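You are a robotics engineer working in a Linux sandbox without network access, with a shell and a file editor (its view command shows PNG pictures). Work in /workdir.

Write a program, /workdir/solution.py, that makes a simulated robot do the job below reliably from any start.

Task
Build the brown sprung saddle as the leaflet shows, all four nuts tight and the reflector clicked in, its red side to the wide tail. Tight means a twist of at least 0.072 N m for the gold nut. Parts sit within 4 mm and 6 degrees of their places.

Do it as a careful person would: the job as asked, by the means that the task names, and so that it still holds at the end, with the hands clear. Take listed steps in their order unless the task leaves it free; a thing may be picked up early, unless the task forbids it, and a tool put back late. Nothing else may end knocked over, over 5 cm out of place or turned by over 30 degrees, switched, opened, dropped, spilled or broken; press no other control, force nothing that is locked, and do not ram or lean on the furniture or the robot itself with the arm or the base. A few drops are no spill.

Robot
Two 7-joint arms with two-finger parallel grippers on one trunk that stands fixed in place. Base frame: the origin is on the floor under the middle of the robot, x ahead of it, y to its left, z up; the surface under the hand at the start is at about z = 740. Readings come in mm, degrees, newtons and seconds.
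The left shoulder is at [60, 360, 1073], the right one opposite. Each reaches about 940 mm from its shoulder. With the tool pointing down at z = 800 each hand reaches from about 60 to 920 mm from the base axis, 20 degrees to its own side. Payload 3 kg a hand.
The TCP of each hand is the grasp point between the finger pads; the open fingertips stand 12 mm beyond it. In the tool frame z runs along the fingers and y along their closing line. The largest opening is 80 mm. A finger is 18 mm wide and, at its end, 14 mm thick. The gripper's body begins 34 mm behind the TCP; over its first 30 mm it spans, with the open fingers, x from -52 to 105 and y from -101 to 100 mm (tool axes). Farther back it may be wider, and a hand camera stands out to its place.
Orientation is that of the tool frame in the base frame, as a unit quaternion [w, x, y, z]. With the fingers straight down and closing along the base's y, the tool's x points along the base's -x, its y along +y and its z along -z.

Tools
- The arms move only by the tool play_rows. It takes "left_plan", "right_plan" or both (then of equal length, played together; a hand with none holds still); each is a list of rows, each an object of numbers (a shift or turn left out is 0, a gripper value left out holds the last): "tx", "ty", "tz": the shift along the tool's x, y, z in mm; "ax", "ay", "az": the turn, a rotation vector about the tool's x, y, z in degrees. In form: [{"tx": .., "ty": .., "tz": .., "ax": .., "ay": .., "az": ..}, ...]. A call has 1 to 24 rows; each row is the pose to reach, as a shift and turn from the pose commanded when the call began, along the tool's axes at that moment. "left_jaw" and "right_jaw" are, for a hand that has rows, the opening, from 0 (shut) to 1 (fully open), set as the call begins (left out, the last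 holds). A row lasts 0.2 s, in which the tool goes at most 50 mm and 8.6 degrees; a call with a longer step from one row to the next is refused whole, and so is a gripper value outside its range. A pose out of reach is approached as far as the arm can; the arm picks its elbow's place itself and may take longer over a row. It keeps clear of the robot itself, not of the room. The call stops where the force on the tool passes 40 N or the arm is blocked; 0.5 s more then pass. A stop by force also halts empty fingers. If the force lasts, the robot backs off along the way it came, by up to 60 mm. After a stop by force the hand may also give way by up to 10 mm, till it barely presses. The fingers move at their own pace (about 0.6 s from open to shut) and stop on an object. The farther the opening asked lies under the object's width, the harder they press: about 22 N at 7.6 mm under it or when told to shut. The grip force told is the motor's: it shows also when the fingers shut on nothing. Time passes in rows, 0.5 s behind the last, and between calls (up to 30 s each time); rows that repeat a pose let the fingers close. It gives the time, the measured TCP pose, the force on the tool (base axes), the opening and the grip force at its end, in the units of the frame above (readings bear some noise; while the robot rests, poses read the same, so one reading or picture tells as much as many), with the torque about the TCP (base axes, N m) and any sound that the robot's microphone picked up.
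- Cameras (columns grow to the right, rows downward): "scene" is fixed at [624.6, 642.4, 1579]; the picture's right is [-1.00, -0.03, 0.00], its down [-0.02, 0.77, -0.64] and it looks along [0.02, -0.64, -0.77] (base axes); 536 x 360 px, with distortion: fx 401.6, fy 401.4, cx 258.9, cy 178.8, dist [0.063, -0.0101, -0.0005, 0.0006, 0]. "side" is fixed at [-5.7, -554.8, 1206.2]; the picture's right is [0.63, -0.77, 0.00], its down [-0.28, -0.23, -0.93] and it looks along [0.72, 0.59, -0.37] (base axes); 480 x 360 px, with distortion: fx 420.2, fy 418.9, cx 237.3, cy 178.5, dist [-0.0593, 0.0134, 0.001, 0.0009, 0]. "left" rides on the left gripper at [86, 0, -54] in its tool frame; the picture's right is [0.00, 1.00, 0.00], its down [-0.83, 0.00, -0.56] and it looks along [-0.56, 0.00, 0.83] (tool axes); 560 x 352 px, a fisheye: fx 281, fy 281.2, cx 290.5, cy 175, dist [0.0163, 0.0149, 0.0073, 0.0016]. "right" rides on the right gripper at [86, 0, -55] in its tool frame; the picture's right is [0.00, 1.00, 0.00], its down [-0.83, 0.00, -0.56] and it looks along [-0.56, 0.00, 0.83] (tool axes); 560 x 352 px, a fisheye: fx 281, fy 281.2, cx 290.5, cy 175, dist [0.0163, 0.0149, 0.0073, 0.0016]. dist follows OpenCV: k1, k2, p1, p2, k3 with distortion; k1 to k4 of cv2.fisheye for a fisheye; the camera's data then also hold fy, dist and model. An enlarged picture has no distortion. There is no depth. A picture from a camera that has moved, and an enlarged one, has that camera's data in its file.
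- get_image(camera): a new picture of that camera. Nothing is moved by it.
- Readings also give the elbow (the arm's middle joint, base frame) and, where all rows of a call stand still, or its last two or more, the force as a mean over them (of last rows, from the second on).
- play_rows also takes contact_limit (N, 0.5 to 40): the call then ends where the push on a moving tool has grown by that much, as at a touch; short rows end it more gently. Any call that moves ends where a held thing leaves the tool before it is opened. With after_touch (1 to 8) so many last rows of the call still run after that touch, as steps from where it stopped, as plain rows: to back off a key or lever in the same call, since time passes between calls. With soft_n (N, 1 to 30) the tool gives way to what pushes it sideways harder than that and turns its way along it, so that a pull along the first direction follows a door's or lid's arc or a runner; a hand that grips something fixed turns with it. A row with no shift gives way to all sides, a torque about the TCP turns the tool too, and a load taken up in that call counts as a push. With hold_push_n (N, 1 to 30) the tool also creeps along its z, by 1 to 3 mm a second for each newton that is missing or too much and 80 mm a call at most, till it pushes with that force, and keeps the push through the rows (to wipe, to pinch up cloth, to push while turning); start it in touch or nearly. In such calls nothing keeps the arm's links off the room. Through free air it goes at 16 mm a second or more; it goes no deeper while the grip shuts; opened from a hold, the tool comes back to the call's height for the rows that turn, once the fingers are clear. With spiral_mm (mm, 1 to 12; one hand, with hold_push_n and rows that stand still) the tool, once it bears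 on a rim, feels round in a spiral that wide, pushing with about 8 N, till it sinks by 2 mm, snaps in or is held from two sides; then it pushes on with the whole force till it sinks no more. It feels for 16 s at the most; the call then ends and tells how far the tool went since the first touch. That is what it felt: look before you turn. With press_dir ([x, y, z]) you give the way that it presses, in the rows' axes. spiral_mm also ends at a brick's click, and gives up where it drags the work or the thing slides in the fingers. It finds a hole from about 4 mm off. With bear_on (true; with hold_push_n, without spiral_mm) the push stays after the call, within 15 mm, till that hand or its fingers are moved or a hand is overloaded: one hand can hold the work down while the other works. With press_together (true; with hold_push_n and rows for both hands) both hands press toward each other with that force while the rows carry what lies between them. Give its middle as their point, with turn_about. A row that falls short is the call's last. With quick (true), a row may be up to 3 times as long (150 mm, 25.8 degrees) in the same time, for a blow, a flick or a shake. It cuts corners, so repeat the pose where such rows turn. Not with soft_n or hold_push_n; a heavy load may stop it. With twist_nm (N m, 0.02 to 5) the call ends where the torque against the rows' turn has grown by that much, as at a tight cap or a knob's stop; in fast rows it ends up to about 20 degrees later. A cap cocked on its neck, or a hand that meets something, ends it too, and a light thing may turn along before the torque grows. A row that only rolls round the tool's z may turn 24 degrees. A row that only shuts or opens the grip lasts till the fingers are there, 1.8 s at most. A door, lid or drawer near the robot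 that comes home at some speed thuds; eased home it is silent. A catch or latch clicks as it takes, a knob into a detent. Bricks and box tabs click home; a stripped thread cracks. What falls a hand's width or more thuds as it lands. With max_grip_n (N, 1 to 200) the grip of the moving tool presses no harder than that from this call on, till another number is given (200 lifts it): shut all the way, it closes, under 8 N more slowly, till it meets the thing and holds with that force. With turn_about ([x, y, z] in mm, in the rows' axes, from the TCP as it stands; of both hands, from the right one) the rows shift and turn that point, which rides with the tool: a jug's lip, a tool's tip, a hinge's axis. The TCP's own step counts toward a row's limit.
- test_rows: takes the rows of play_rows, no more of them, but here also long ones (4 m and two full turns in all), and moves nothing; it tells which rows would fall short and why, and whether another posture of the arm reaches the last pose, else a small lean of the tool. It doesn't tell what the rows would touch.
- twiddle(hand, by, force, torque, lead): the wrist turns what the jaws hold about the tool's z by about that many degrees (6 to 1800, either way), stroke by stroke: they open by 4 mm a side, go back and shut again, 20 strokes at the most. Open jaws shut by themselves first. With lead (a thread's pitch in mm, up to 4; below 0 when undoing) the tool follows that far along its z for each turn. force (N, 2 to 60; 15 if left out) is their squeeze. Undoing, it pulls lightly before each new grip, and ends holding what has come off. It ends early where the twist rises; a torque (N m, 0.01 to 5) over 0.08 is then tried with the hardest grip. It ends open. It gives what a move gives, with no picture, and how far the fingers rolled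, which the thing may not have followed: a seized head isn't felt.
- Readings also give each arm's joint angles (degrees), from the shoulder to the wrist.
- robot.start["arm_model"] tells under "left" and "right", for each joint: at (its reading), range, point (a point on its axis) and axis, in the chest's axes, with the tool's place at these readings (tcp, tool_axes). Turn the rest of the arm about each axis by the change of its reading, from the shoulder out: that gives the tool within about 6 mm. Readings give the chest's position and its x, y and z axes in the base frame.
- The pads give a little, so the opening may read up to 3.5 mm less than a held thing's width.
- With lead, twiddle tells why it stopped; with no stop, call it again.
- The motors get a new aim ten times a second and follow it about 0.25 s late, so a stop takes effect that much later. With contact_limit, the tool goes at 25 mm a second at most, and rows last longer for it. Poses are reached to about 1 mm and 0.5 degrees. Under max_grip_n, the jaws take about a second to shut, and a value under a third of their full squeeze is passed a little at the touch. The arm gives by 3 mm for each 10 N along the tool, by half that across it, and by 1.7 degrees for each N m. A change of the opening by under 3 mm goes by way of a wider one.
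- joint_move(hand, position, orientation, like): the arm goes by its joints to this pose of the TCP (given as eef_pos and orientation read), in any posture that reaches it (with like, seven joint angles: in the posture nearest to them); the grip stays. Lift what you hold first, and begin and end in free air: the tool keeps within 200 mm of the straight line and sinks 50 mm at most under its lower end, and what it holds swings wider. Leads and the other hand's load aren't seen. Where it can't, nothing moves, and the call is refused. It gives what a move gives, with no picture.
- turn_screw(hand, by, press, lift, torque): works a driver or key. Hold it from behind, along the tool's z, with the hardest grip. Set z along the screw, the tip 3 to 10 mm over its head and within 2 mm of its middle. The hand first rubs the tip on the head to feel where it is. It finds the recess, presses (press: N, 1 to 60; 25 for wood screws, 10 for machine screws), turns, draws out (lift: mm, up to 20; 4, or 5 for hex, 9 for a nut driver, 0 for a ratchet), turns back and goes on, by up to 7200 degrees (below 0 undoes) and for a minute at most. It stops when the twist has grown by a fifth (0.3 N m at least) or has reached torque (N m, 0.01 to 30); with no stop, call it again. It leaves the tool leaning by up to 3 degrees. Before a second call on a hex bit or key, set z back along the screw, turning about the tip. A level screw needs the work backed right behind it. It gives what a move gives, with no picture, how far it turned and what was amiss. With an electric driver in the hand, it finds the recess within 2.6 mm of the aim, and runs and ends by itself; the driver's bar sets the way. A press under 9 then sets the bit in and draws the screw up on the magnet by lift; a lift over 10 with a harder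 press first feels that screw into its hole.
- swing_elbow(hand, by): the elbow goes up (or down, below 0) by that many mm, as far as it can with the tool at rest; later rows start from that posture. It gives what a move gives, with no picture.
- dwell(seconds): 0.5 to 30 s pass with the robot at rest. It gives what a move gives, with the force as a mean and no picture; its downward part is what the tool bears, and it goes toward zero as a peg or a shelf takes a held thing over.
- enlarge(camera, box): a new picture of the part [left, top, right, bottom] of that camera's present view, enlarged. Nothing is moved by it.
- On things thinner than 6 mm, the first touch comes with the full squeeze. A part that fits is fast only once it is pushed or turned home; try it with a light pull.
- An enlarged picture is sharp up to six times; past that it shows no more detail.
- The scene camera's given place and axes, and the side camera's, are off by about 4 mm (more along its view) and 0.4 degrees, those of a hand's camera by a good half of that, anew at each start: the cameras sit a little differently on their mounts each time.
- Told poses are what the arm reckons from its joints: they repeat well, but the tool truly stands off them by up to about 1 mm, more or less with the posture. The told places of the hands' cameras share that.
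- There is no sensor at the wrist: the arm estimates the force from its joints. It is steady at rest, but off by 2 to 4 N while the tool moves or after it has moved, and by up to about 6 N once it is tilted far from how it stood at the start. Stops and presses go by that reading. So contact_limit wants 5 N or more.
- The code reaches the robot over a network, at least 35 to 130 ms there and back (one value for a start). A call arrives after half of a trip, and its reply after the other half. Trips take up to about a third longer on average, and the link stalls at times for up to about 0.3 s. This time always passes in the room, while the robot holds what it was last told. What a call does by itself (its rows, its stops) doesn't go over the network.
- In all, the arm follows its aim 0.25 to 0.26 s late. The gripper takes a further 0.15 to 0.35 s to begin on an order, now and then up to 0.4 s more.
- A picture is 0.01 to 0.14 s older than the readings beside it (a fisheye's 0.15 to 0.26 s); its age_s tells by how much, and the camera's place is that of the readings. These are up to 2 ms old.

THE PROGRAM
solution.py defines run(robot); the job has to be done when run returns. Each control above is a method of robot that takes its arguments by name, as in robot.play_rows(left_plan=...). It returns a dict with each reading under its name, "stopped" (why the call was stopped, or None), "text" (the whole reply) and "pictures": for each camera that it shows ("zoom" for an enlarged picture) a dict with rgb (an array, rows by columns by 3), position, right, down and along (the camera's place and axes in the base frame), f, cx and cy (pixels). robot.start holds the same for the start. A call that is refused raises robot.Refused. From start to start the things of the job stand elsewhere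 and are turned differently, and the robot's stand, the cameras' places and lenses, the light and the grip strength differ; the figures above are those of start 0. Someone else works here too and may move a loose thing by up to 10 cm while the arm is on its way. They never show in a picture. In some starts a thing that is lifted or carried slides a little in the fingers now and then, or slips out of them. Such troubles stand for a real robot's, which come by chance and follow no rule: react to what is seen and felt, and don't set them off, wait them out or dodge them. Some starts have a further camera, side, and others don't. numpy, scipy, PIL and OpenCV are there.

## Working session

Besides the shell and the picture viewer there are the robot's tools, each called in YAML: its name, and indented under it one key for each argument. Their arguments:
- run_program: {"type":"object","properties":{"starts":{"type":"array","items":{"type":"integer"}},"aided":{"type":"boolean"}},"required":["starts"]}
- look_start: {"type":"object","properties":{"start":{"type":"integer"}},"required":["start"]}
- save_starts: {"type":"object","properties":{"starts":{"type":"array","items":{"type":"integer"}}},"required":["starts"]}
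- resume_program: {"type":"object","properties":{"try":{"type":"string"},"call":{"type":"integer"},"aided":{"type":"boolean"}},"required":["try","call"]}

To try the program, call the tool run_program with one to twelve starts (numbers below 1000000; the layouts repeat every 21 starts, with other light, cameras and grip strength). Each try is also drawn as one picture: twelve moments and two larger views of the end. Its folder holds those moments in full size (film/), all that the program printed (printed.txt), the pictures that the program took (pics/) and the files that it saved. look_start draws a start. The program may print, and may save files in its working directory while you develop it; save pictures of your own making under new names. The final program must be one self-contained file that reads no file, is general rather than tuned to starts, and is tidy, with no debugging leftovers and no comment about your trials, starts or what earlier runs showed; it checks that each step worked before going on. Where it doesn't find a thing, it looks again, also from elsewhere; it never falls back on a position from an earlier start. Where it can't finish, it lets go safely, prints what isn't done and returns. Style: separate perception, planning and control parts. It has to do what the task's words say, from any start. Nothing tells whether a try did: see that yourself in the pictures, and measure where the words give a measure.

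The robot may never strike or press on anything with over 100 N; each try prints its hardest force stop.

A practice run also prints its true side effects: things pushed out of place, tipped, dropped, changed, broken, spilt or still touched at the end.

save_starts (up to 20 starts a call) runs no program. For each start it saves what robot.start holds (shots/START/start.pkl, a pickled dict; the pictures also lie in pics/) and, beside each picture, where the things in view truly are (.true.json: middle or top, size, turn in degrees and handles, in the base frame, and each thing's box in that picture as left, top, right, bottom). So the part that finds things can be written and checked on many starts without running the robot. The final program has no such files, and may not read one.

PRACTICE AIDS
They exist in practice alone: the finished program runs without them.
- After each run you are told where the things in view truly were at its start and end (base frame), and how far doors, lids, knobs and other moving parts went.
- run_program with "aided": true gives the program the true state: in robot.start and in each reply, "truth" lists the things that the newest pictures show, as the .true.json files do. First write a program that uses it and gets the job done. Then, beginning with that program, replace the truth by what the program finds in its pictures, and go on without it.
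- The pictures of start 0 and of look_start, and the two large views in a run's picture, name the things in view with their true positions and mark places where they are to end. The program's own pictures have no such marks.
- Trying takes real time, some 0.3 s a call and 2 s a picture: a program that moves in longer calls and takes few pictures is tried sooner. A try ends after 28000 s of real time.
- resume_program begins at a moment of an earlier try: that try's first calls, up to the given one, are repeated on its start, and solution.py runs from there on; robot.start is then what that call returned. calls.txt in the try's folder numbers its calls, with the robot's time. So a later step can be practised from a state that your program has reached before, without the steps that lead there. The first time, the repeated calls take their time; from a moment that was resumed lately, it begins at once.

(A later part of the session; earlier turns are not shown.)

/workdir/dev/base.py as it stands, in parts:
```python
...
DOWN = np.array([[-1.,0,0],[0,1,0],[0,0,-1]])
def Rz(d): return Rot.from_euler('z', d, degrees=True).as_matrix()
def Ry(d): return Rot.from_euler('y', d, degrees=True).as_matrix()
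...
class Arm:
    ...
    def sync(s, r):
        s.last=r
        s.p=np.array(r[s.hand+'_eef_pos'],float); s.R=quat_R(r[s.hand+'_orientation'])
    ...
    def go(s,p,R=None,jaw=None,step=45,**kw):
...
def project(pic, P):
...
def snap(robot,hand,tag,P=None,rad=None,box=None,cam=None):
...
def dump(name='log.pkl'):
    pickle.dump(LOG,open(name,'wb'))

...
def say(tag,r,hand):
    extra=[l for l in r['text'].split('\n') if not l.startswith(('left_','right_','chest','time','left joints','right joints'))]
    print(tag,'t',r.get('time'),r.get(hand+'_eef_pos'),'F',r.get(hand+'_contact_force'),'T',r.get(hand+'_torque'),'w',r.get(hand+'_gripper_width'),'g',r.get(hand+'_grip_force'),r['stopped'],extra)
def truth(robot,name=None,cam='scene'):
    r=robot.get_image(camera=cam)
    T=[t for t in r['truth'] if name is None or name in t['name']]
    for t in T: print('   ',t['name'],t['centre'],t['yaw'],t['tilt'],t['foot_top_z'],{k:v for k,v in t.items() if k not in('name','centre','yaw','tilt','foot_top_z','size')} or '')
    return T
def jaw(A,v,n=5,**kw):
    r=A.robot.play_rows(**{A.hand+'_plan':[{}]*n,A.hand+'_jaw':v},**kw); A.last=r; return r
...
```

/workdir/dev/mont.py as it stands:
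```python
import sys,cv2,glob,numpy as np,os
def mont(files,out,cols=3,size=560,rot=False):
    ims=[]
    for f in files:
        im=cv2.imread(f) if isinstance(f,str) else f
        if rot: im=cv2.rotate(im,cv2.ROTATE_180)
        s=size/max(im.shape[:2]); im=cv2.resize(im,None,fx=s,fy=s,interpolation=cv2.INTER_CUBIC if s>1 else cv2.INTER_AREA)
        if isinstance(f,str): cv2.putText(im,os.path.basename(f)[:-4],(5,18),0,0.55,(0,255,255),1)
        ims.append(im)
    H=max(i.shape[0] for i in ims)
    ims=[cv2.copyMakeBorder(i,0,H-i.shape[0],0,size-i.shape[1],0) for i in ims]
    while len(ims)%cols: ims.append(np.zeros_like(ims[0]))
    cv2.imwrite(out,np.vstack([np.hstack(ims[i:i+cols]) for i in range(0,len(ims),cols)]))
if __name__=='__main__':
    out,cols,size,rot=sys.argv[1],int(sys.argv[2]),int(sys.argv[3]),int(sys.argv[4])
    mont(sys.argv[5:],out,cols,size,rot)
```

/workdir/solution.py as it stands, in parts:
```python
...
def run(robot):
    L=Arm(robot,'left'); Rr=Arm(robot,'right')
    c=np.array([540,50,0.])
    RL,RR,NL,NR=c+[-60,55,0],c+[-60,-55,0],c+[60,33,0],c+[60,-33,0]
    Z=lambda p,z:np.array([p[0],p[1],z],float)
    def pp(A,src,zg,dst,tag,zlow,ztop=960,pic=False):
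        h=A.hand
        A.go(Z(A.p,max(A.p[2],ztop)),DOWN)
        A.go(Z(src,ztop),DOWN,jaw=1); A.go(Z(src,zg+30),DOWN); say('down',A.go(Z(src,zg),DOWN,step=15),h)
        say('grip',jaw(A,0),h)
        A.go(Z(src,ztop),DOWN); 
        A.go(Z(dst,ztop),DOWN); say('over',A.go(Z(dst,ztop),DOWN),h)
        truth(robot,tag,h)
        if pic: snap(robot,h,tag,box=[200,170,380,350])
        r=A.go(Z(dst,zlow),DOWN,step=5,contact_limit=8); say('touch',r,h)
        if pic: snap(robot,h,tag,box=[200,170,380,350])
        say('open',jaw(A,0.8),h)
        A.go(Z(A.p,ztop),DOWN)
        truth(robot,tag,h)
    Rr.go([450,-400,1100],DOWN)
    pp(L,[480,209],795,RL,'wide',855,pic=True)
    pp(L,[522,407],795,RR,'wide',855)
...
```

View /workdir/runs/005_start5/film.png

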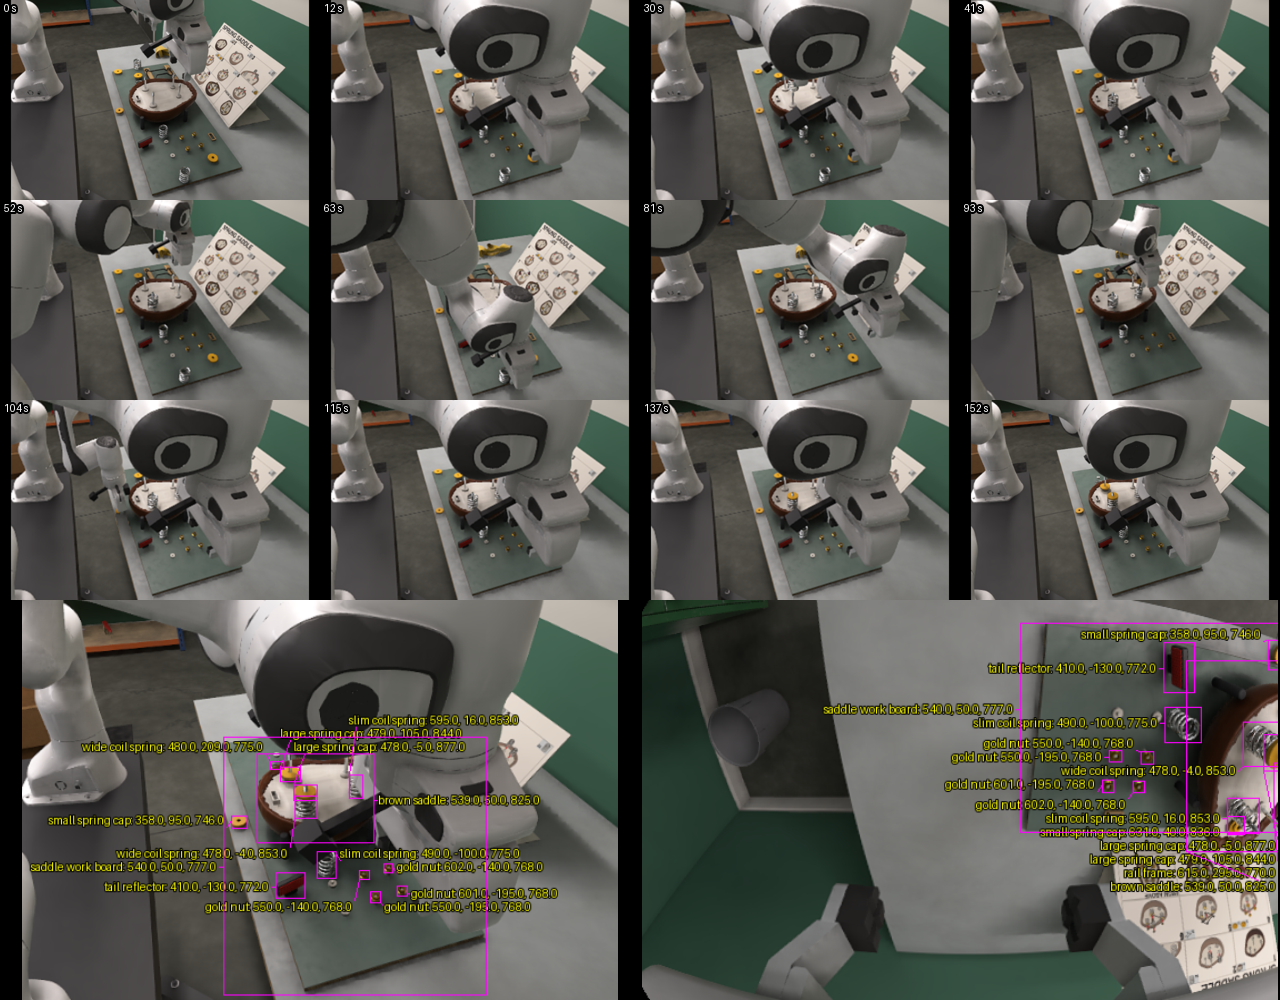

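```bash
cd /workdir; python3 - <<'EOF'
import sys; sys.path.insert(0,'dev')
from base import *
from mont import mont
ims=[]
for s in range(6):
    d=pickle.load(open(f'shots/{s}/start.pkl','rb'))
    for h in ['left','right']:
        im=d['pictures'][h]['rgb'][235:352,130:460,::-1].copy()
        im=cv2.resize(im,None,fx=2,fy=2,interpolation=cv2.INTER_CUBIC)
        for x in (130,530): cv2.line(im,(x,0),(x,240),(0,0,255),1)
        cv2.line(im,(0,30),(700,30),(0,0,255),1)
        ims.append(im)
mont(ims,'view/a.png',2,660)
LOG=pickle.load(open('runs/005_start5/log.pkl','rb'))
mont([l['pic']['rgb'][:,:,::-1].copy() for l in LOG],'view/b.png',3,480,True)
EOF
```

```text
(no output)
```

View /workdir/view/a.png

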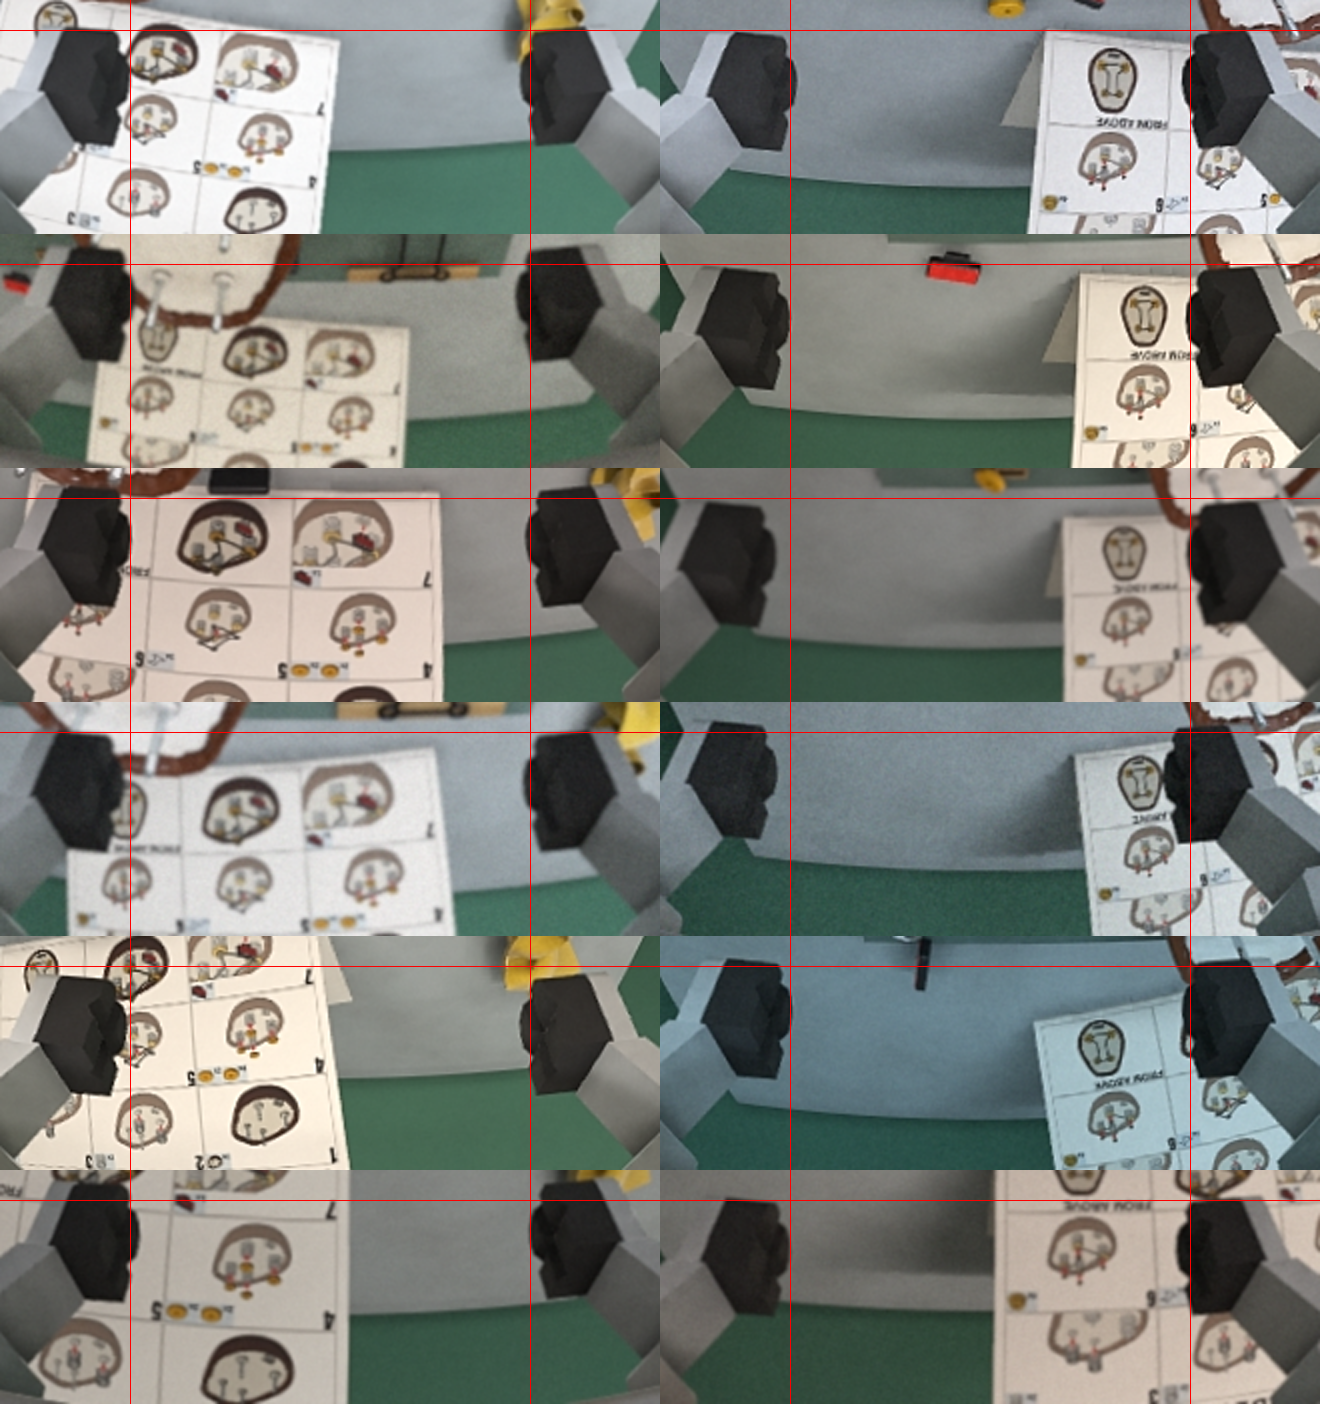

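View /workdir/view/b.png

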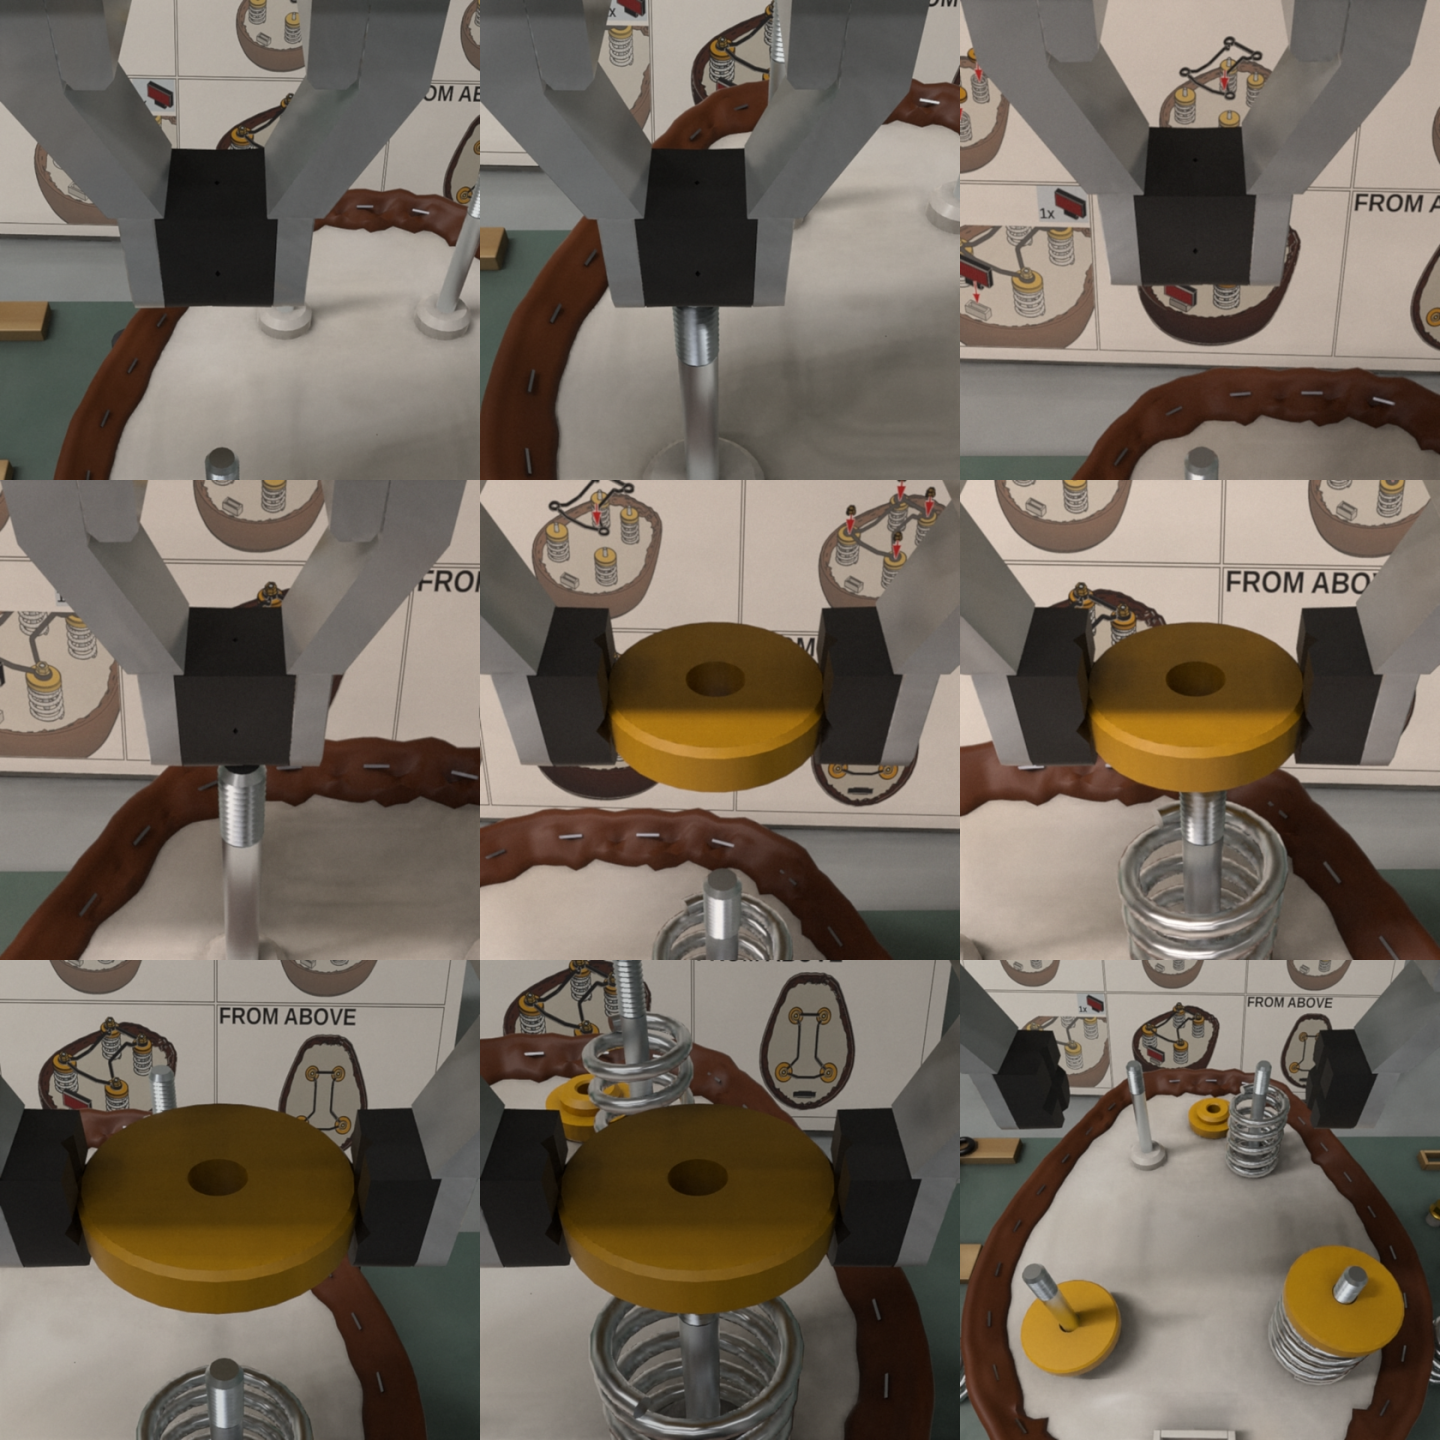

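```bash
cd /workdir; cat >> dev/base.py <<'EOF'

def ray(pic,uv):
    uv=np.atleast_2d(np.asarray(uv,float))
    assert pic.get('model') is None
    d=np.c_[(uv[:,0]-pic['cx'])/pic['f'],(uv[:,1]-pic['cy'])/pic['f'],np.ones(len(uv))]
    return d@np.array([pic['right'],pic['down'],pic['along']])
def hit(pic,uv,p0,n):
    d=ray(pic,uv); n=np.asarray(n,float)
    t=((np.asarray(p0,float)-pic['position'])@n)/(d@n)
    return pic['position']+d*t[:,None]
EOF
python3 - <<'EOF'
import sys; sys.path.insert(0,'dev')
from base import *
LOG=pickle.load(open('runs/004_start5/log.pkl','rb'))
def show(k,pts,axis,off):
    l=LOG[k]; p,R=l['pose']
    P=hit(l['pic'],np.array(pts)*560/800,p+R[:,axis]*off,R[:,axis])
    print(l['tag'],off,[tuple(np.round(R.T@(q-p)).astype(int).tolist()) for q in P])
show(8,[(619,408),(666,476),(621,510),(575,441),(590,470),(470,528)],1,-12)
show(8,[(276,423),(335,423),(276,511),(335,511)],1,-15)
show(8,[(379,293),(426,293),(372,434),(434,434)],1,-55)
show(8,[(348,500),(458,500),(348,685),(458,685),(362,460),(447,460)],1,-95)
show(8,[(297,600),(510,600),(297,720),(510,720),(332,540),(475,540)],1,0)
show(10,[(288,267),(313,267),(313,314),(290,314),(278,285),(250,350),(290,350),(250,385),(493,267),(529,268),(557,350),(557,385),(162,400),(185,370),(642,400),(620,372),(648,580),(170,580)],0,0)
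show(10,[(362,444),(446,444),(362,553),(446,553)],0,-52)
show(10,[(380,354),(423,354)],0,90)
show(10,[(184,640),(345,715),(190,595)],0,-40)
EOF
```

```text
grip0 -12 [(90, -12, -43), (108, -12, -70), (90, -12, -83), (72, -12, -56), (77, -12, -67), (28, -12, -90)]
grip0 -15 [(-51, -15, -48), (-27, -15, -48), (-51, -15, -82), (-27, -15, -82)]
grip0 -55 [(-8, -55, 12), (10, -55, 12), (-11, -55, -38), (12, -55, -38)]
grip0 -95 [(-17, -95, -44), (18, -95, -44), (-17, -95, -99), (18, -95, -99), (-12, -95, -32), (15, -95, -32)]
grip0 0 [(-44, 0, -124), (45, 0, -124), (-44, 0, -170), (44, 0, -170), (-30, 0, -100), (31, 0, -100)]
grip-90 0 [(0, 49, 12), (0, 38, 12), (0, 38, -8), (0, 48, -8), (0, 54, 4), (0, 65, -23), (0, 48, -23), (0, 65, -38), (0, -40, 12), (0, -56, 11), (0, -67, -23), (0, -67, -38), (0, 103, -44), (0, 93, -32), (0, -103, -44), (0, -94, -33), (0, -104, -117), (0, 97, -117)]
grip-90 -52 [(-52, 15, -43), (-52, -16, -43), (-52, 15, -81), (-52, -16, -81)]
grip-90 90 [(90, 11, -50), (90, -12, -50)]
grip-90 -40 [(-40, 82, -118), (-40, 21, -144), (-40, 80, -102)]
```

```bash
cd /workdir; python3 - <<'EOF'
s=open('dev/base.py').read()
s=s.replace("""r.get(hand+'_grip_force'),r['stopped'],extra)""","""r.get(hand+'_grip_force'),[e[:230] for e in extra])""")
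s+='''
Z=lambda p,z:np.array([p[0],p[1],z],float)
def pose(yaw,lean=0): return Rz(yaw)@DOWN@Ry(-lean)
def pick(A,src,zg,R,ztop=950,open_=0.8,**kw):
    h=A.hand
    if A.p[2]<ztop-1: A.go(Z(A.p,ztop))
    A.go(Z(src,ztop),R,jaw=open_); A.go(Z(src,zg+25),R); say('down',A.go(Z(src,zg),R,step=10),h)
    say('grip',jaw(A,0,**kw),h)
    A.go(Z(src,zg+20),R,step=10); A.go(Z(src,ztop),R)
'''
open('dev/base.py','w').write(s)
EOF
cat dev/base.py > solution.py; cat >> solution.py <<'EOF'

def run(robot):
    L=Arm(robot,'left'); Rr=Arm(robot,'right')
    c=np.array([540,50,0.])
    RL,RR,NL,NR=c+[-60,55,0],c+[-60,-55,0],c+[57,33,0],c+[57,-33,0]
    def spring(A,src,R,dst,tag,R2=None):
        R2=R if R2 is None else R2
        pick(A,src,795,R,ztop=950); h=A.hand
        A.go(Z(dst,950),R2); truth(robot,tag,h)
        A.go(Z(dst,890),R2,step=30)
        say('touch',A.go(Z(dst,865),R2,step=5,contact_limit=6),h)
        jaw(A,0.8); A.go(Z(A.p,950)); truth(robot,tag,h)
    def cap(A,src,zg,R,dst,tag,R2=None):
        R2=R if R2 is None else R2
        pick(A,src,zg,R,ztop=935); h=A.hand
        A.go(Z(dst,935),R2); truth(robot,tag,h)
        A.go(Z(dst,914),R2,step=10)
        pd=list(map(float,R2.T@[0,0,-1]))
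        r=robot.play_rows(**{h+'_plan':[{}]*3},hold_push_n=8,spiral_mm=4,press_dir=pd); A.sync(r); say('spiral',r,h)
        say('touch',A.go(Z(A.p,875),R2,step=5,contact_limit=6),h)
        jaw(A,0.75); A.go(Z(A.p,935)); truth(robot,tag,h)
    Rr.go([450,-400,1100],DOWN)
    spring(L,[480,209],pose(-90,10),RL,'wide',pose(0,10))
    spring(L,[522,407],DOWN,RR,'wide')
    L.go([450,400,1100],DOWN)
    spring(Rr,[490,-100],pose(90,20),NL,'slim',pose(0,20))
    spring(Rr,[493,-292],DOWN,NR,'slim')
    cap(Rr,[618,-254],765,DOWN,NR,'small')
    Rr.go([450,-400,1100],DOWN)
    cap(L,[358,95],753,pose(0,15),NL,'small')
    cap(L,[410,386],765,DOWN,RR,'large')
    cap(L,[500,310],768,DOWN,RL,'large')
    L.go([500,50,960],DOWN); snap(robot,'left','all',box=[150,50,430,330])
    L.go([615,295,950],DOWN)
    for p,yaw in [((615,295,880),0),((680,295,900),0),((615,295,860),-90),((615,295,860),60)]:
        L.sync(L.go(p,pose(yaw))); snap(robot,'left','rail',box=[130,20,450,340]); LOG[-1]['pose']=(L.p,L.R)
    dump()
EOF
```

```text
(no output)
```

run_program:
  starts: [5]
  aided: true

```text
start 5: the program ran to its end; ended at 216 s after 123 calls; force stops 0; side effects: none; picture: runs/006_start5/film.png
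truly, at the start (base frame, mm): wide coil spring middle [522.0, 407.0, 775.0], turned 151.0 degrees; large spring cap middle [410.0, 386.0, 758.0], turned -55.0 degrees; wide coil spring middle [480.0, 209.0, 775.0], turned -21.0 degrees; large spring cap middle [500.0, 310.0, 764.0], turned -90.0 degrees; slim coil spring middle [493.0, -292.0, 775.0], turned 36.0 degrees; small spring cap middle [358.0, 95.0, 746.0], turned -160.0 degrees; slim coil spring middle [490.0, -100.0, 775.0], turned 163.0 degrees; small spring cap middle [618.0, -254.0, 758.0], turned 105.0 degrees; rail frame middle [615.0, 295.0, 770.0], turned -90.0 degrees; gold nut middle [550.0, -140.0, 768.0], turned -90.0 degrees; gold nut middle [550.0, -195.0, 768.0], turned -73.0 degrees; gold nut middle [602.0, -140.0, 768.0], turned -56.0 degrees; gold nut middle [602.0, -195.0, 768.0], turned -39.0 degrees; tail reflector middle [410.0, -130.0, 772.0], turned 15.0 degrees; brown saddle middle [540.0, 50.0, 825.0], turned -90.0 degrees; saddle work board middle [540.0, 50.0, 777.0], turned -90.0 degrees
truly, at the end (base frame, mm): wide coil spring middle [484.0, -1.0, 853.0], turned 147.0 degrees; large spring cap middle [484.0, -1.0, 877.0], turned -56.0 degrees; wide coil spring middle [489.0, 108.0, 853.0], turned 66.0 degrees; large spring cap middle [429.0, 88.0, 846.0], turned -18.0 degrees; slim coil spring middle [602.0, 16.0, 853.0], turned 35.0 degrees; small spring cap middle [533.0, 85.0, 836.0], turned -24.0 degrees; slim coil spring middle [605.0, 80.0, 853.0], turned 70.0 degrees; small spring cap middle [601.0, 15.0, 877.0], turned 106.0 degrees; rail frame middle [615.0, 295.0, 770.0], turned -90.0 degrees; gold nut middle [550.0, -140.0, 768.0], turned -90.0 degrees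; gold nut middle [550.0, -195.0, 768.0], turned -73.0 degrees; gold nut middle [602.0, -140.0, 768.0], turned -56.0 degrees; gold nut middle [602.0, -195.0, 768.0], turned -39.0 degrees; tail reflector middle [410.0, -130.0, 772.0], turned 15.0 degrees; brown saddle middle [546.0, 51.0, 825.0], turned -93.0 degrees; saddle work board middle [540.0, 50.0, 777.0], turned -90.0 degrees
 F [-1.7, 0.9, 2.7] T [-0.13, -0.17, -0.22] w 33.3 g 38.0 ['the left tool went since the first touch: [-4.0, 0.1, -5.9]', 'stopped in row 3 (left hand): it sank and bears again, or is held from two sides; the commanded pose is now the measured one']
touch t 133.6 [593.1, 83.3, 904.5] F [-1.3, 0.2, 1.7] T [-0.17, -0.04, -0.18] w 33.3 g 38.1 ["stopped in row 2 (left hand): the force on the tool changed by as much as was asked; the commanded pose now lies on the row's line, as far along as the tool got"]
    small spring cap [534.0, 85.0, 836.0] -25.0 180 [830.0, 842.0] 
    small spring cap [601.0, 15.0, 877.0] 106.0 0 [871.0, 883.0] 
down t 141.7 [409.2, 385.1, 765.1] F [-1.0, -0.6, 0.9] T [-0.09, -0.12, -0.03] w 64.1 g 0.0 []
grip t 143.7 [409.3, 385.2, 765.2] F [-1.4, -0.4, 1.3] T [-0.12, -0.15, -0.02] w 41.7 g 37.5 []
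    large spring cap [483.0, -4.0, 928.0] -55.0 1 [921.0, 934.0] 
    large spring cap [500.0, 310.0, 764.0] -90.0 0 [758.0, 770.0] 
spiral t 166.0 [482.3, -1.0, 888.2] F [0.5, 0.8, 0.5] T [0.13, -0.03, -0.18] w 41.7 g 38.0 ['the left tool went since the first touch: [2.8, 5.2, -21.4]', 'stopped in row 3 (left hand): it sank and bears again, or is held from two sides; the commanded pose is now the measured one']
touch t 167.0 [482.3, -1.0, 888.2] F [0.6, 0.2, 0.5] T [0.13, -0.01, -0.19] w 41.7 g 38.0 ["stopped in row 2 (left hand): the force on the tool changed by as much as was asked; the commanded pose now lies on the row's line, as far along as the tool got"]
    large spring cap [484.0, -1.0, 877.0] -56.0 0 [871.0, 883.0] 
    large spring cap [500.0, 310.0, 764.0] -90.0 0 [758.0, 770.0] 
down t 175.9 [499.9, 310.1, 768.3] F [1.5, -1.3, 0.3] T [0.21, -0.01, -0.17] w 63.6 g 0.0 []
grip t 177.8 [499.9, 310.3, 768.2] F [0.8, -0.9, 0.4] T [0.18, -0.1, -0.13] w 41.7 g 38.0 []
    large spring cap [484.0, -1.0, 877.0] -56.0 0 [871.0, 883.0] 
    large spring cap [480.0, 104.0, 931.0] -90.0 1 [925.0, 937.0] 
spiral t 200.4 [482.1, 105.9, 907.1] F [-0.2, 0.6, 8.4] T [0.21, -0.14, -0.04] w 41.7 g 37.9 ['the left tool went since the first touch: [1.3, 0.4, 0.0]']
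touch t 201.3 [482.2, 105.6, 907.2] F [-1.5, -1.1, 0.1] T [0.13, 0.0, -0.11] w 41.7 g 37.6 ["stopped in row 2 (left hand): the force on the tool changed by as much as was asked; the commanded pose now lies on the row's line, as far along as the tool got"]
    large spring cap [484.0, -1.0, 877.0] -56.0 0 [871.0, 883.0] 
    large spring cap [429.0, 88.0, 846.0] -18.0 180 [840.0, 852.0]
```

```bash
cd /workdir; cut -c1-400 runs/006_start5/printed.txt | grep -v "^down" | sed 's/T \[[^]]*\]//; s/the force on the tool changed.*//' | head -70; tail -3 runs/006_start5/calls.txt
```

```text
grip t 9.1 [480.1, 208.7, 794.4] F [0.0, -1.6, 0.9]  w 41.7 g 37.9 []
    wide coil spring [522.0, 407.0, 775.0] 151.0 0 [752.0, 798.0] 
    wide coil spring [480.0, 104.0, 930.0] 69.0 0 [907.0, 953.0] 
touch t 17.2 [480.1, 104.9, 872.5] F [-1.0, 0.4, 2.9]  w 41.7 g 37.8 ["stopped in row 6 (left hand): 
    wide coil spring [522.0, 407.0, 775.0] 151.0 0 [752.0, 798.0] 
    wide coil spring [480.0, 104.0, 853.0] 69.0 0 [830.0, 876.0] 
grip t 27.8 [521.7, 406.5, 795.1] F [-0.8, -0.3, 2.8]  w 42.0 g 38.1 []
    wide coil spring [482.0, -6.0, 932.0] 150.0 0 [909.0, 955.0] 
    wide coil spring [480.0, 104.0, 853.0] 69.0 0 [830.0, 876.0] 
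touch t 35.5 [480.1, -4.8, 872.8] F [0.0, -0.2, 0.2]  w 42.0 g 38.1 ["stopped in row 6 (left hand): 
    wide coil spring [480.0, -5.0, 853.0] 150.0 0 [830.0, 876.0] 
    wide coil spring [480.0, 104.0, 853.0] 69.0 0 [830.0, 876.0] 
grip t 48.4 [490.3, -99.9, 794.7] F [1.9, -0.3, 2.2]  w 32.8 g 38.1 []
    slim coil spring [493.0, -292.0, 775.0] 36.0 0 [752.0, 798.0] 
    slim coil spring [596.0, 84.0, 932.0] 73.0 1 [908.0, 955.0] 
touch t 56.9 [597.5, 82.3, 872.5] F [-0.2, -1.5, 2.4]  w 32.8 g 38.1 ["stopped in row 6 (right hand): 
    slim coil spring [493.0, -292.0, 775.0] 36.0 0 [752.0, 798.0] 
    slim coil spring [597.0, 83.0, 853.0] 73.0 0 [830.0, 876.0] 
grip t 66.8 [492.8, -292.3, 795.5] F [1.0, 0.2, 1.0]  w 33.3 g 37.7 []
    slim coil spring [597.0, 18.0, 929.0] 36.0 0 [906.0, 952.0] 
    slim coil spring [597.0, 83.0, 853.0] 73.0 0 [830.0, 876.0] 
touch t 74.2 [596.9, 17.3, 873.5] F [1.0, -0.3, 3.6]  w 33.3 g 38.2 ["stopped in row 6 (right hand): 
    slim coil spring [597.0, 17.0, 853.0] 36.0 0 [830.0, 876.0] 
    slim coil spring [597.0, 83.0, 853.0] 73.0 0 [830.0, 876.0] 
grip t 83.8 [618.3, -254.1, 764.6] F [0.5, 0.2, 2.3]  w 31.9 g 38.4 []
    small spring cap [358.0, 95.0, 746.0] -160.0 0 [740.0, 752.0] 
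    small spring cap [598.0, 17.0, 930.0] 105.0 1 [924.0, 937.0] 
spiral t 108.4 [603.5, 14.9, 887.6] F [-2.0, -0.9, 9.7]  w 31.9 g 38.3 ['the right tool went since the first touch: [6.0, -2.0, -0.5]']
touch t 109.5 [603.2, 14.9, 888.2] F [0.3, -0.6, 4.3]  w 31.9 g 37.9 ["stopped in row 3 (right hand): 
    small spring cap [358.0, 95.0, 746.0] -160.0 0 [740.0, 752.0] 
    small spring cap [603.0, 15.0, 877.0] 106.0 0 [871.0, 883.0] 
grip t 122.4 [358.8, 95.5, 754.2] F [1.4, 0.4, 6.1]  w 33.3 g 38.0 []
    small spring cap [596.0, 82.0, 927.0] -161.0 0 [921.0, 933.0] 
    small spring cap [603.0, 15.0, 877.0] 106.0 0 [871.0, 883.0] 
spiral t 132.7 [592.7, 83.6, 904.9] F [-1.7, 0.9, 2.7]  w 33.3 g 38.0 ['the left tool went since the first touch: [-4.0, 0.1, -5.9]', 'stopped in row 3 (left hand): it sank and bears again, or is held from two sides; the commanded pose is now the measured one']
touch t 133.6 [593.1, 83.3, 904.5] F [-1.3, 0.2, 1.7]  w 33.3 g 38.1 ["stopped in row 2 (left hand): 
    small spring cap [534.0, 85.0, 836.0] -25.0 180 [830.0, 842.0] 
    small spring cap [601.0, 15.0, 877.0] 106.0 0 [871.0, 883.0] 
grip t 143.7 [409.3, 385.2, 765.2] F [-1.4, -0.4, 1.3]  w 41.7 g 37.5 []
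    large spring cap [483.0, -4.0, 928.0] -55.0 1 [921.0, 934.0] 
    large spring cap [500.0, 310.0, 764.0] -90.0 0 [758.0, 770.0] 
spiral t 166.0 [482.3, -1.0, 888.2] F [0.5, 0.8, 0.5]  w 41.7 g 38.0 ['the left tool went since the first touch: [2.8, 5.2, -21.4]', 'stopped in row 3 (left hand): it sank and bears again, or is held from two sides; the commanded pose is now the measured one']
touch t 167.0 [482.3, -1.0, 888.2] F [0.6, 0.2, 0.5]  w 41.7 g 38.0 ["stopped in row 2 (left hand): 
    large spring cap [484.0, -1.0, 877.0] -56.0 0 [871.0, 883.0] 
    large spring cap [500.0, 310.0, 764.0] -90.0 0 [758.0, 770.0] 
grip t 177.8 [499.9, 310.3, 768.2] F [0.8, -0.9, 0.4]  w 41.7 g 38.0 []
    large spring cap [484.0, -1.0, 877.0] -56.0 0 [871.0, 883.0] 
    large spring cap [480.0, 104.0, 931.0] -90.0 1 [925.0, 937.0] 
spiral t 200.4 [482.1, 105.9, 907.1] F [-0.2, 0.6, 8.4]  w 41.7 g 37.9 ['the left tool went since the first touch: [1.3, 0.4, 0.0]']
touch t 201.3 [482.2, 105.6, 907.2] F [-1.5, -1.1, 0.1]  w 41.7 g 37.6 ["stopped in row 2 (left hand): 
    large spring cap [484.0, -1.0, 877.0] -56.0 0 [871.0, 883.0] 
    large spring cap [429.0, 88.0, 846.0] -18.0 180 [840.0, 852.0] 
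121 212.1 s enlarge
122 216.4 s play_rows
123 216.4 s enlarge
```

```bash
cd /workdir; ls . dev runs; python3 - <<'EOF'
import sys; sys.path.insert(0,'dev')
from base import *
from mont import mont
LOG=pickle.load(open('runs/006_start5/log.pkl','rb'))
mont([l['pic']['rgb'][:,:,::-1].copy() for l in LOG[1:]],'view/b.png',2,560,False)
EOF
```

```text
.:
dev
pics
runs
shots
solution.py
start0
view

dev:
base.py
mont.py
tri1.py

runs:
002_start0
003_start0
004_start5
005_start5
006_start5
```

View /workdir/view/b.png

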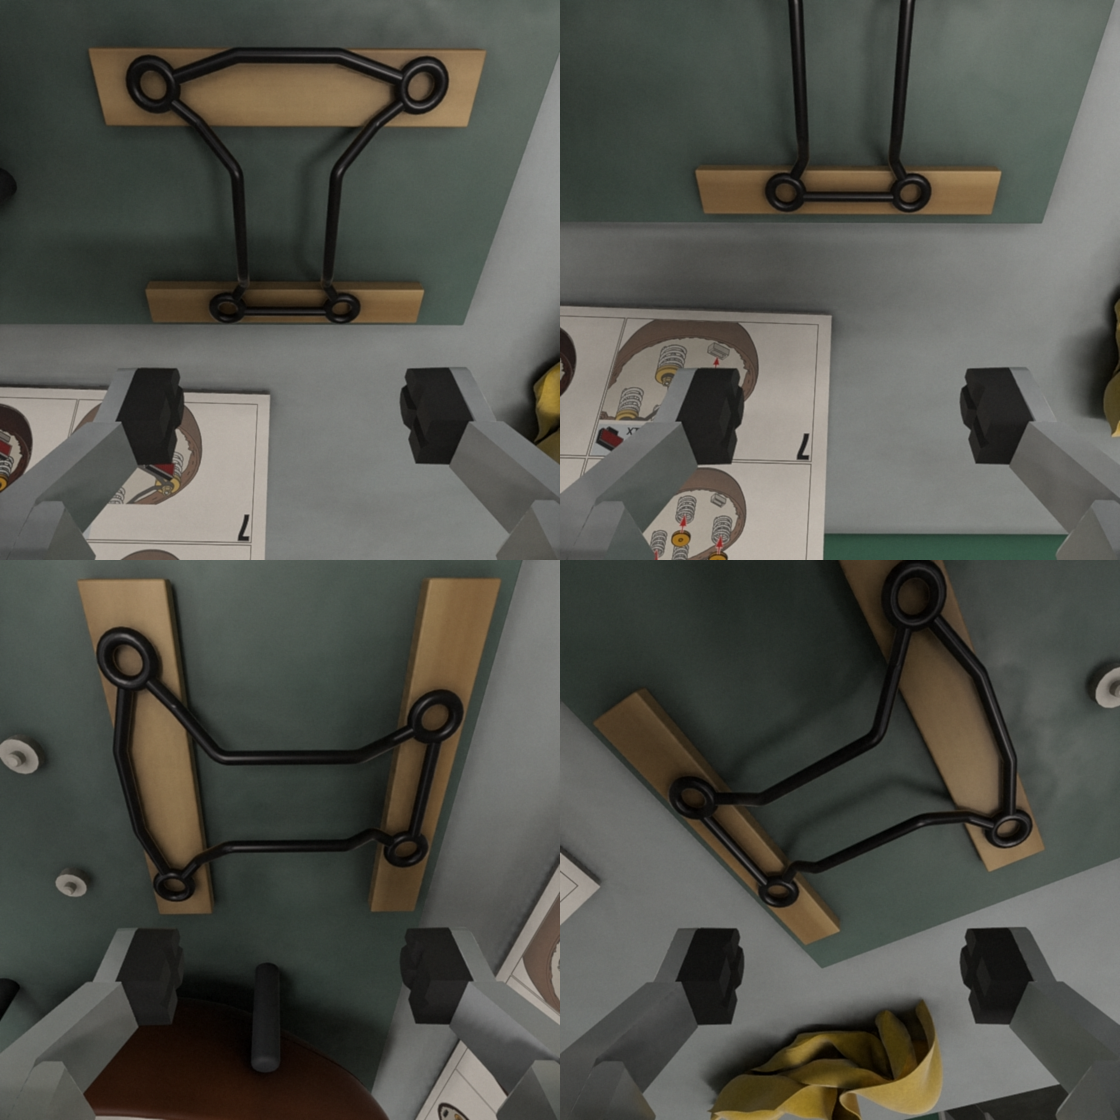

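```bash
cd /workdir; cat > dev/collect.py <<'EOF'

NOMC=np.array([85.6,0,-54.5]); NA=np.array([[0,1,0],[-0.826,0,-0.564],[-0.564,0,0.826]])
def vgo(A,p,R,jaw=None,settle=1):
    for _ in range(4):
        rows=A.rows(p,R,48,8.4)
        last=len(rows)+settle<=24
        if last: rows=rows+[rows[-1]]*settle
        a={A.hand+'_plan':rows[:24]}
        if jaw is not None: a[A.hand+'_jaw']=jaw
        r=A.robot.play_rows(**a); A.sync(r)
        if last or r['stopped']: break
    return r
def zsnap(robot,A,tag,P,rad):
    fake=dict(position=A.p+A.R@NOMC,right=A.R@NA[0],down=A.R@NA[1],along=A.R@NA[2],f=281.,cx=290.5,cy=175.,dist=[.0163,.0149,.0073,.0016],model='fisheye')
    uv=project(fake,P)[0]; h=max(281*rad/np.linalg.norm(np.array(P)-fake['position']),40)
    box=[int(round(b)) for b in (max(0,uv[0]-h),max(0,uv[1]-h),min(560,uv[0]+h),min(352,uv[1]+h))]
    if box[2]-box[0]<20 or box[3]-box[1]<20: return
    shot(robot,A,tag,box)
def shot(robot,A,tag,box=None):
    r=robot.enlarge(camera=A.hand,box=box) if box else robot.get_image(camera=A.hand)
    pic=dict(r['pictures']['zoom' if box else A.hand])
    LOG.append(dict(tag=tag,hand=A.hand,pic=pic,pose=(A.p,A.R),w=A.last[A.hand+'_gripper_width'],truth=r.get('truth'),box=box))
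def run(robot):
    arms={'left':Arm(robot,'left'),'right':Arm(robot,'right')}
    T=robot.start['truth']
    c=np.array([t['centre'] for t in T if t['name']=='brown saddle'][0]); c[2]=0
    park={'left':[400,450,1100],'right':[400,-450,1100]}
    vgo(arms['right'],park['right'],DOWN,settle=0)
    for h,s in (('left',1),('right',-1)):
        A=arms[h]; S=np.array([60,360*s,0])
        def lim(p,reach=770):
            d=(np.array(p,float)-S)*[1,1,0]; n=np.linalg.norm(d)
            return np.array(p,float)-d*max(0,1-reach/n)
        vgo(A,c+[-170,s*230,1040],DOWN,jaw=1); shot(robot,A,'surveyA'); shot(robot,A,'surveyAz',[130,0,450,270]); shot(robot,A,'fingers',[140,220,440,352])
        vgo(A,lim(c+[40,s*230,1040]),DOWN); shot(robot,A,'surveyB'); shot(robot,A,'surveyBz',[130,0,450,270])
        vgo(A,c+[-230,s*300,900],DOWN,jaw=0,settle=3); shot(robot,A,'shut',[235,230,345,340])
        vgo(A,c+[-230,s*300,900],DOWN,jaw=1,settle=5); shot(robot,A,'fingerL',[140,230,250,340]); shot(robot,A,'fingerR',[330,230,440,340])
        vgo(A,c+[-230,s*300,1000],DOWN,settle=0)
        vgo(A,c+[-200,s*40,1040],DOWN); shot(robot,A,'surveyC')
        for k,d in enumerate(([-50,60,990],[-50,-60,990])):
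            vgo(A,lim(c+d),DOWN); zsnap(robot,A,f'saddle{k}',c+[-20,0,865],105)
        vgo(A,lim(c+[0,s*20,990]),pose(-s*70)); zsnap(robot,A,'saddle2',c+[-20,0,865],105)
        vgo(A,lim(c+[60,s*260,1020]),pose(-s*70)); shot(robot,A,'surveyD')
        T=robot.get_image(camera='scene')['truth']+robot.start['truth']
        seen=[]
        for t in T:
            P=np.array(t['centre']); n=t['name']
            if 'saddle' in n or any(n==m and np.linalg.norm(P-q)<8 for m,q in seen): continue
            seen.append((n,P))
            side=1 if P[1]-c[1]>0 else -1
            if side!=s or ('nut' in n and sum(m==n for m,q in seen)>2): continue
            away=np.degrees(np.arctan2(c[1]-P[1],c[0]-P[0]))
            yaw=float(np.clip(away,-75,75)) if np.linalg.norm((P-c)[:2])<230 else 0
            for k,dy in enumerate((60,-60)):
                vgo(A,lim(Z(P,930)+Rz(yaw)@[-20,dy,0]),pose(yaw)); zsnap(robot,A,f'{n}#{len(seen)}#{k}',P,100 if 'rail' in n else 50)
                if LOG[-1]['tag'].startswith(n): LOG[-1]['aim']=P
        vgo(A,Z(A.p,1000),A.R,settle=0); vgo(A,park[h],DOWN,settle=0)
    for l in LOG: l['pic']['rgb']=cv2.imencode('.png',l['pic']['rgb'])[1]
    dump()
EOF
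cat dev/base.py dev/collect.py > solution.py
```

```text
(no output)
```

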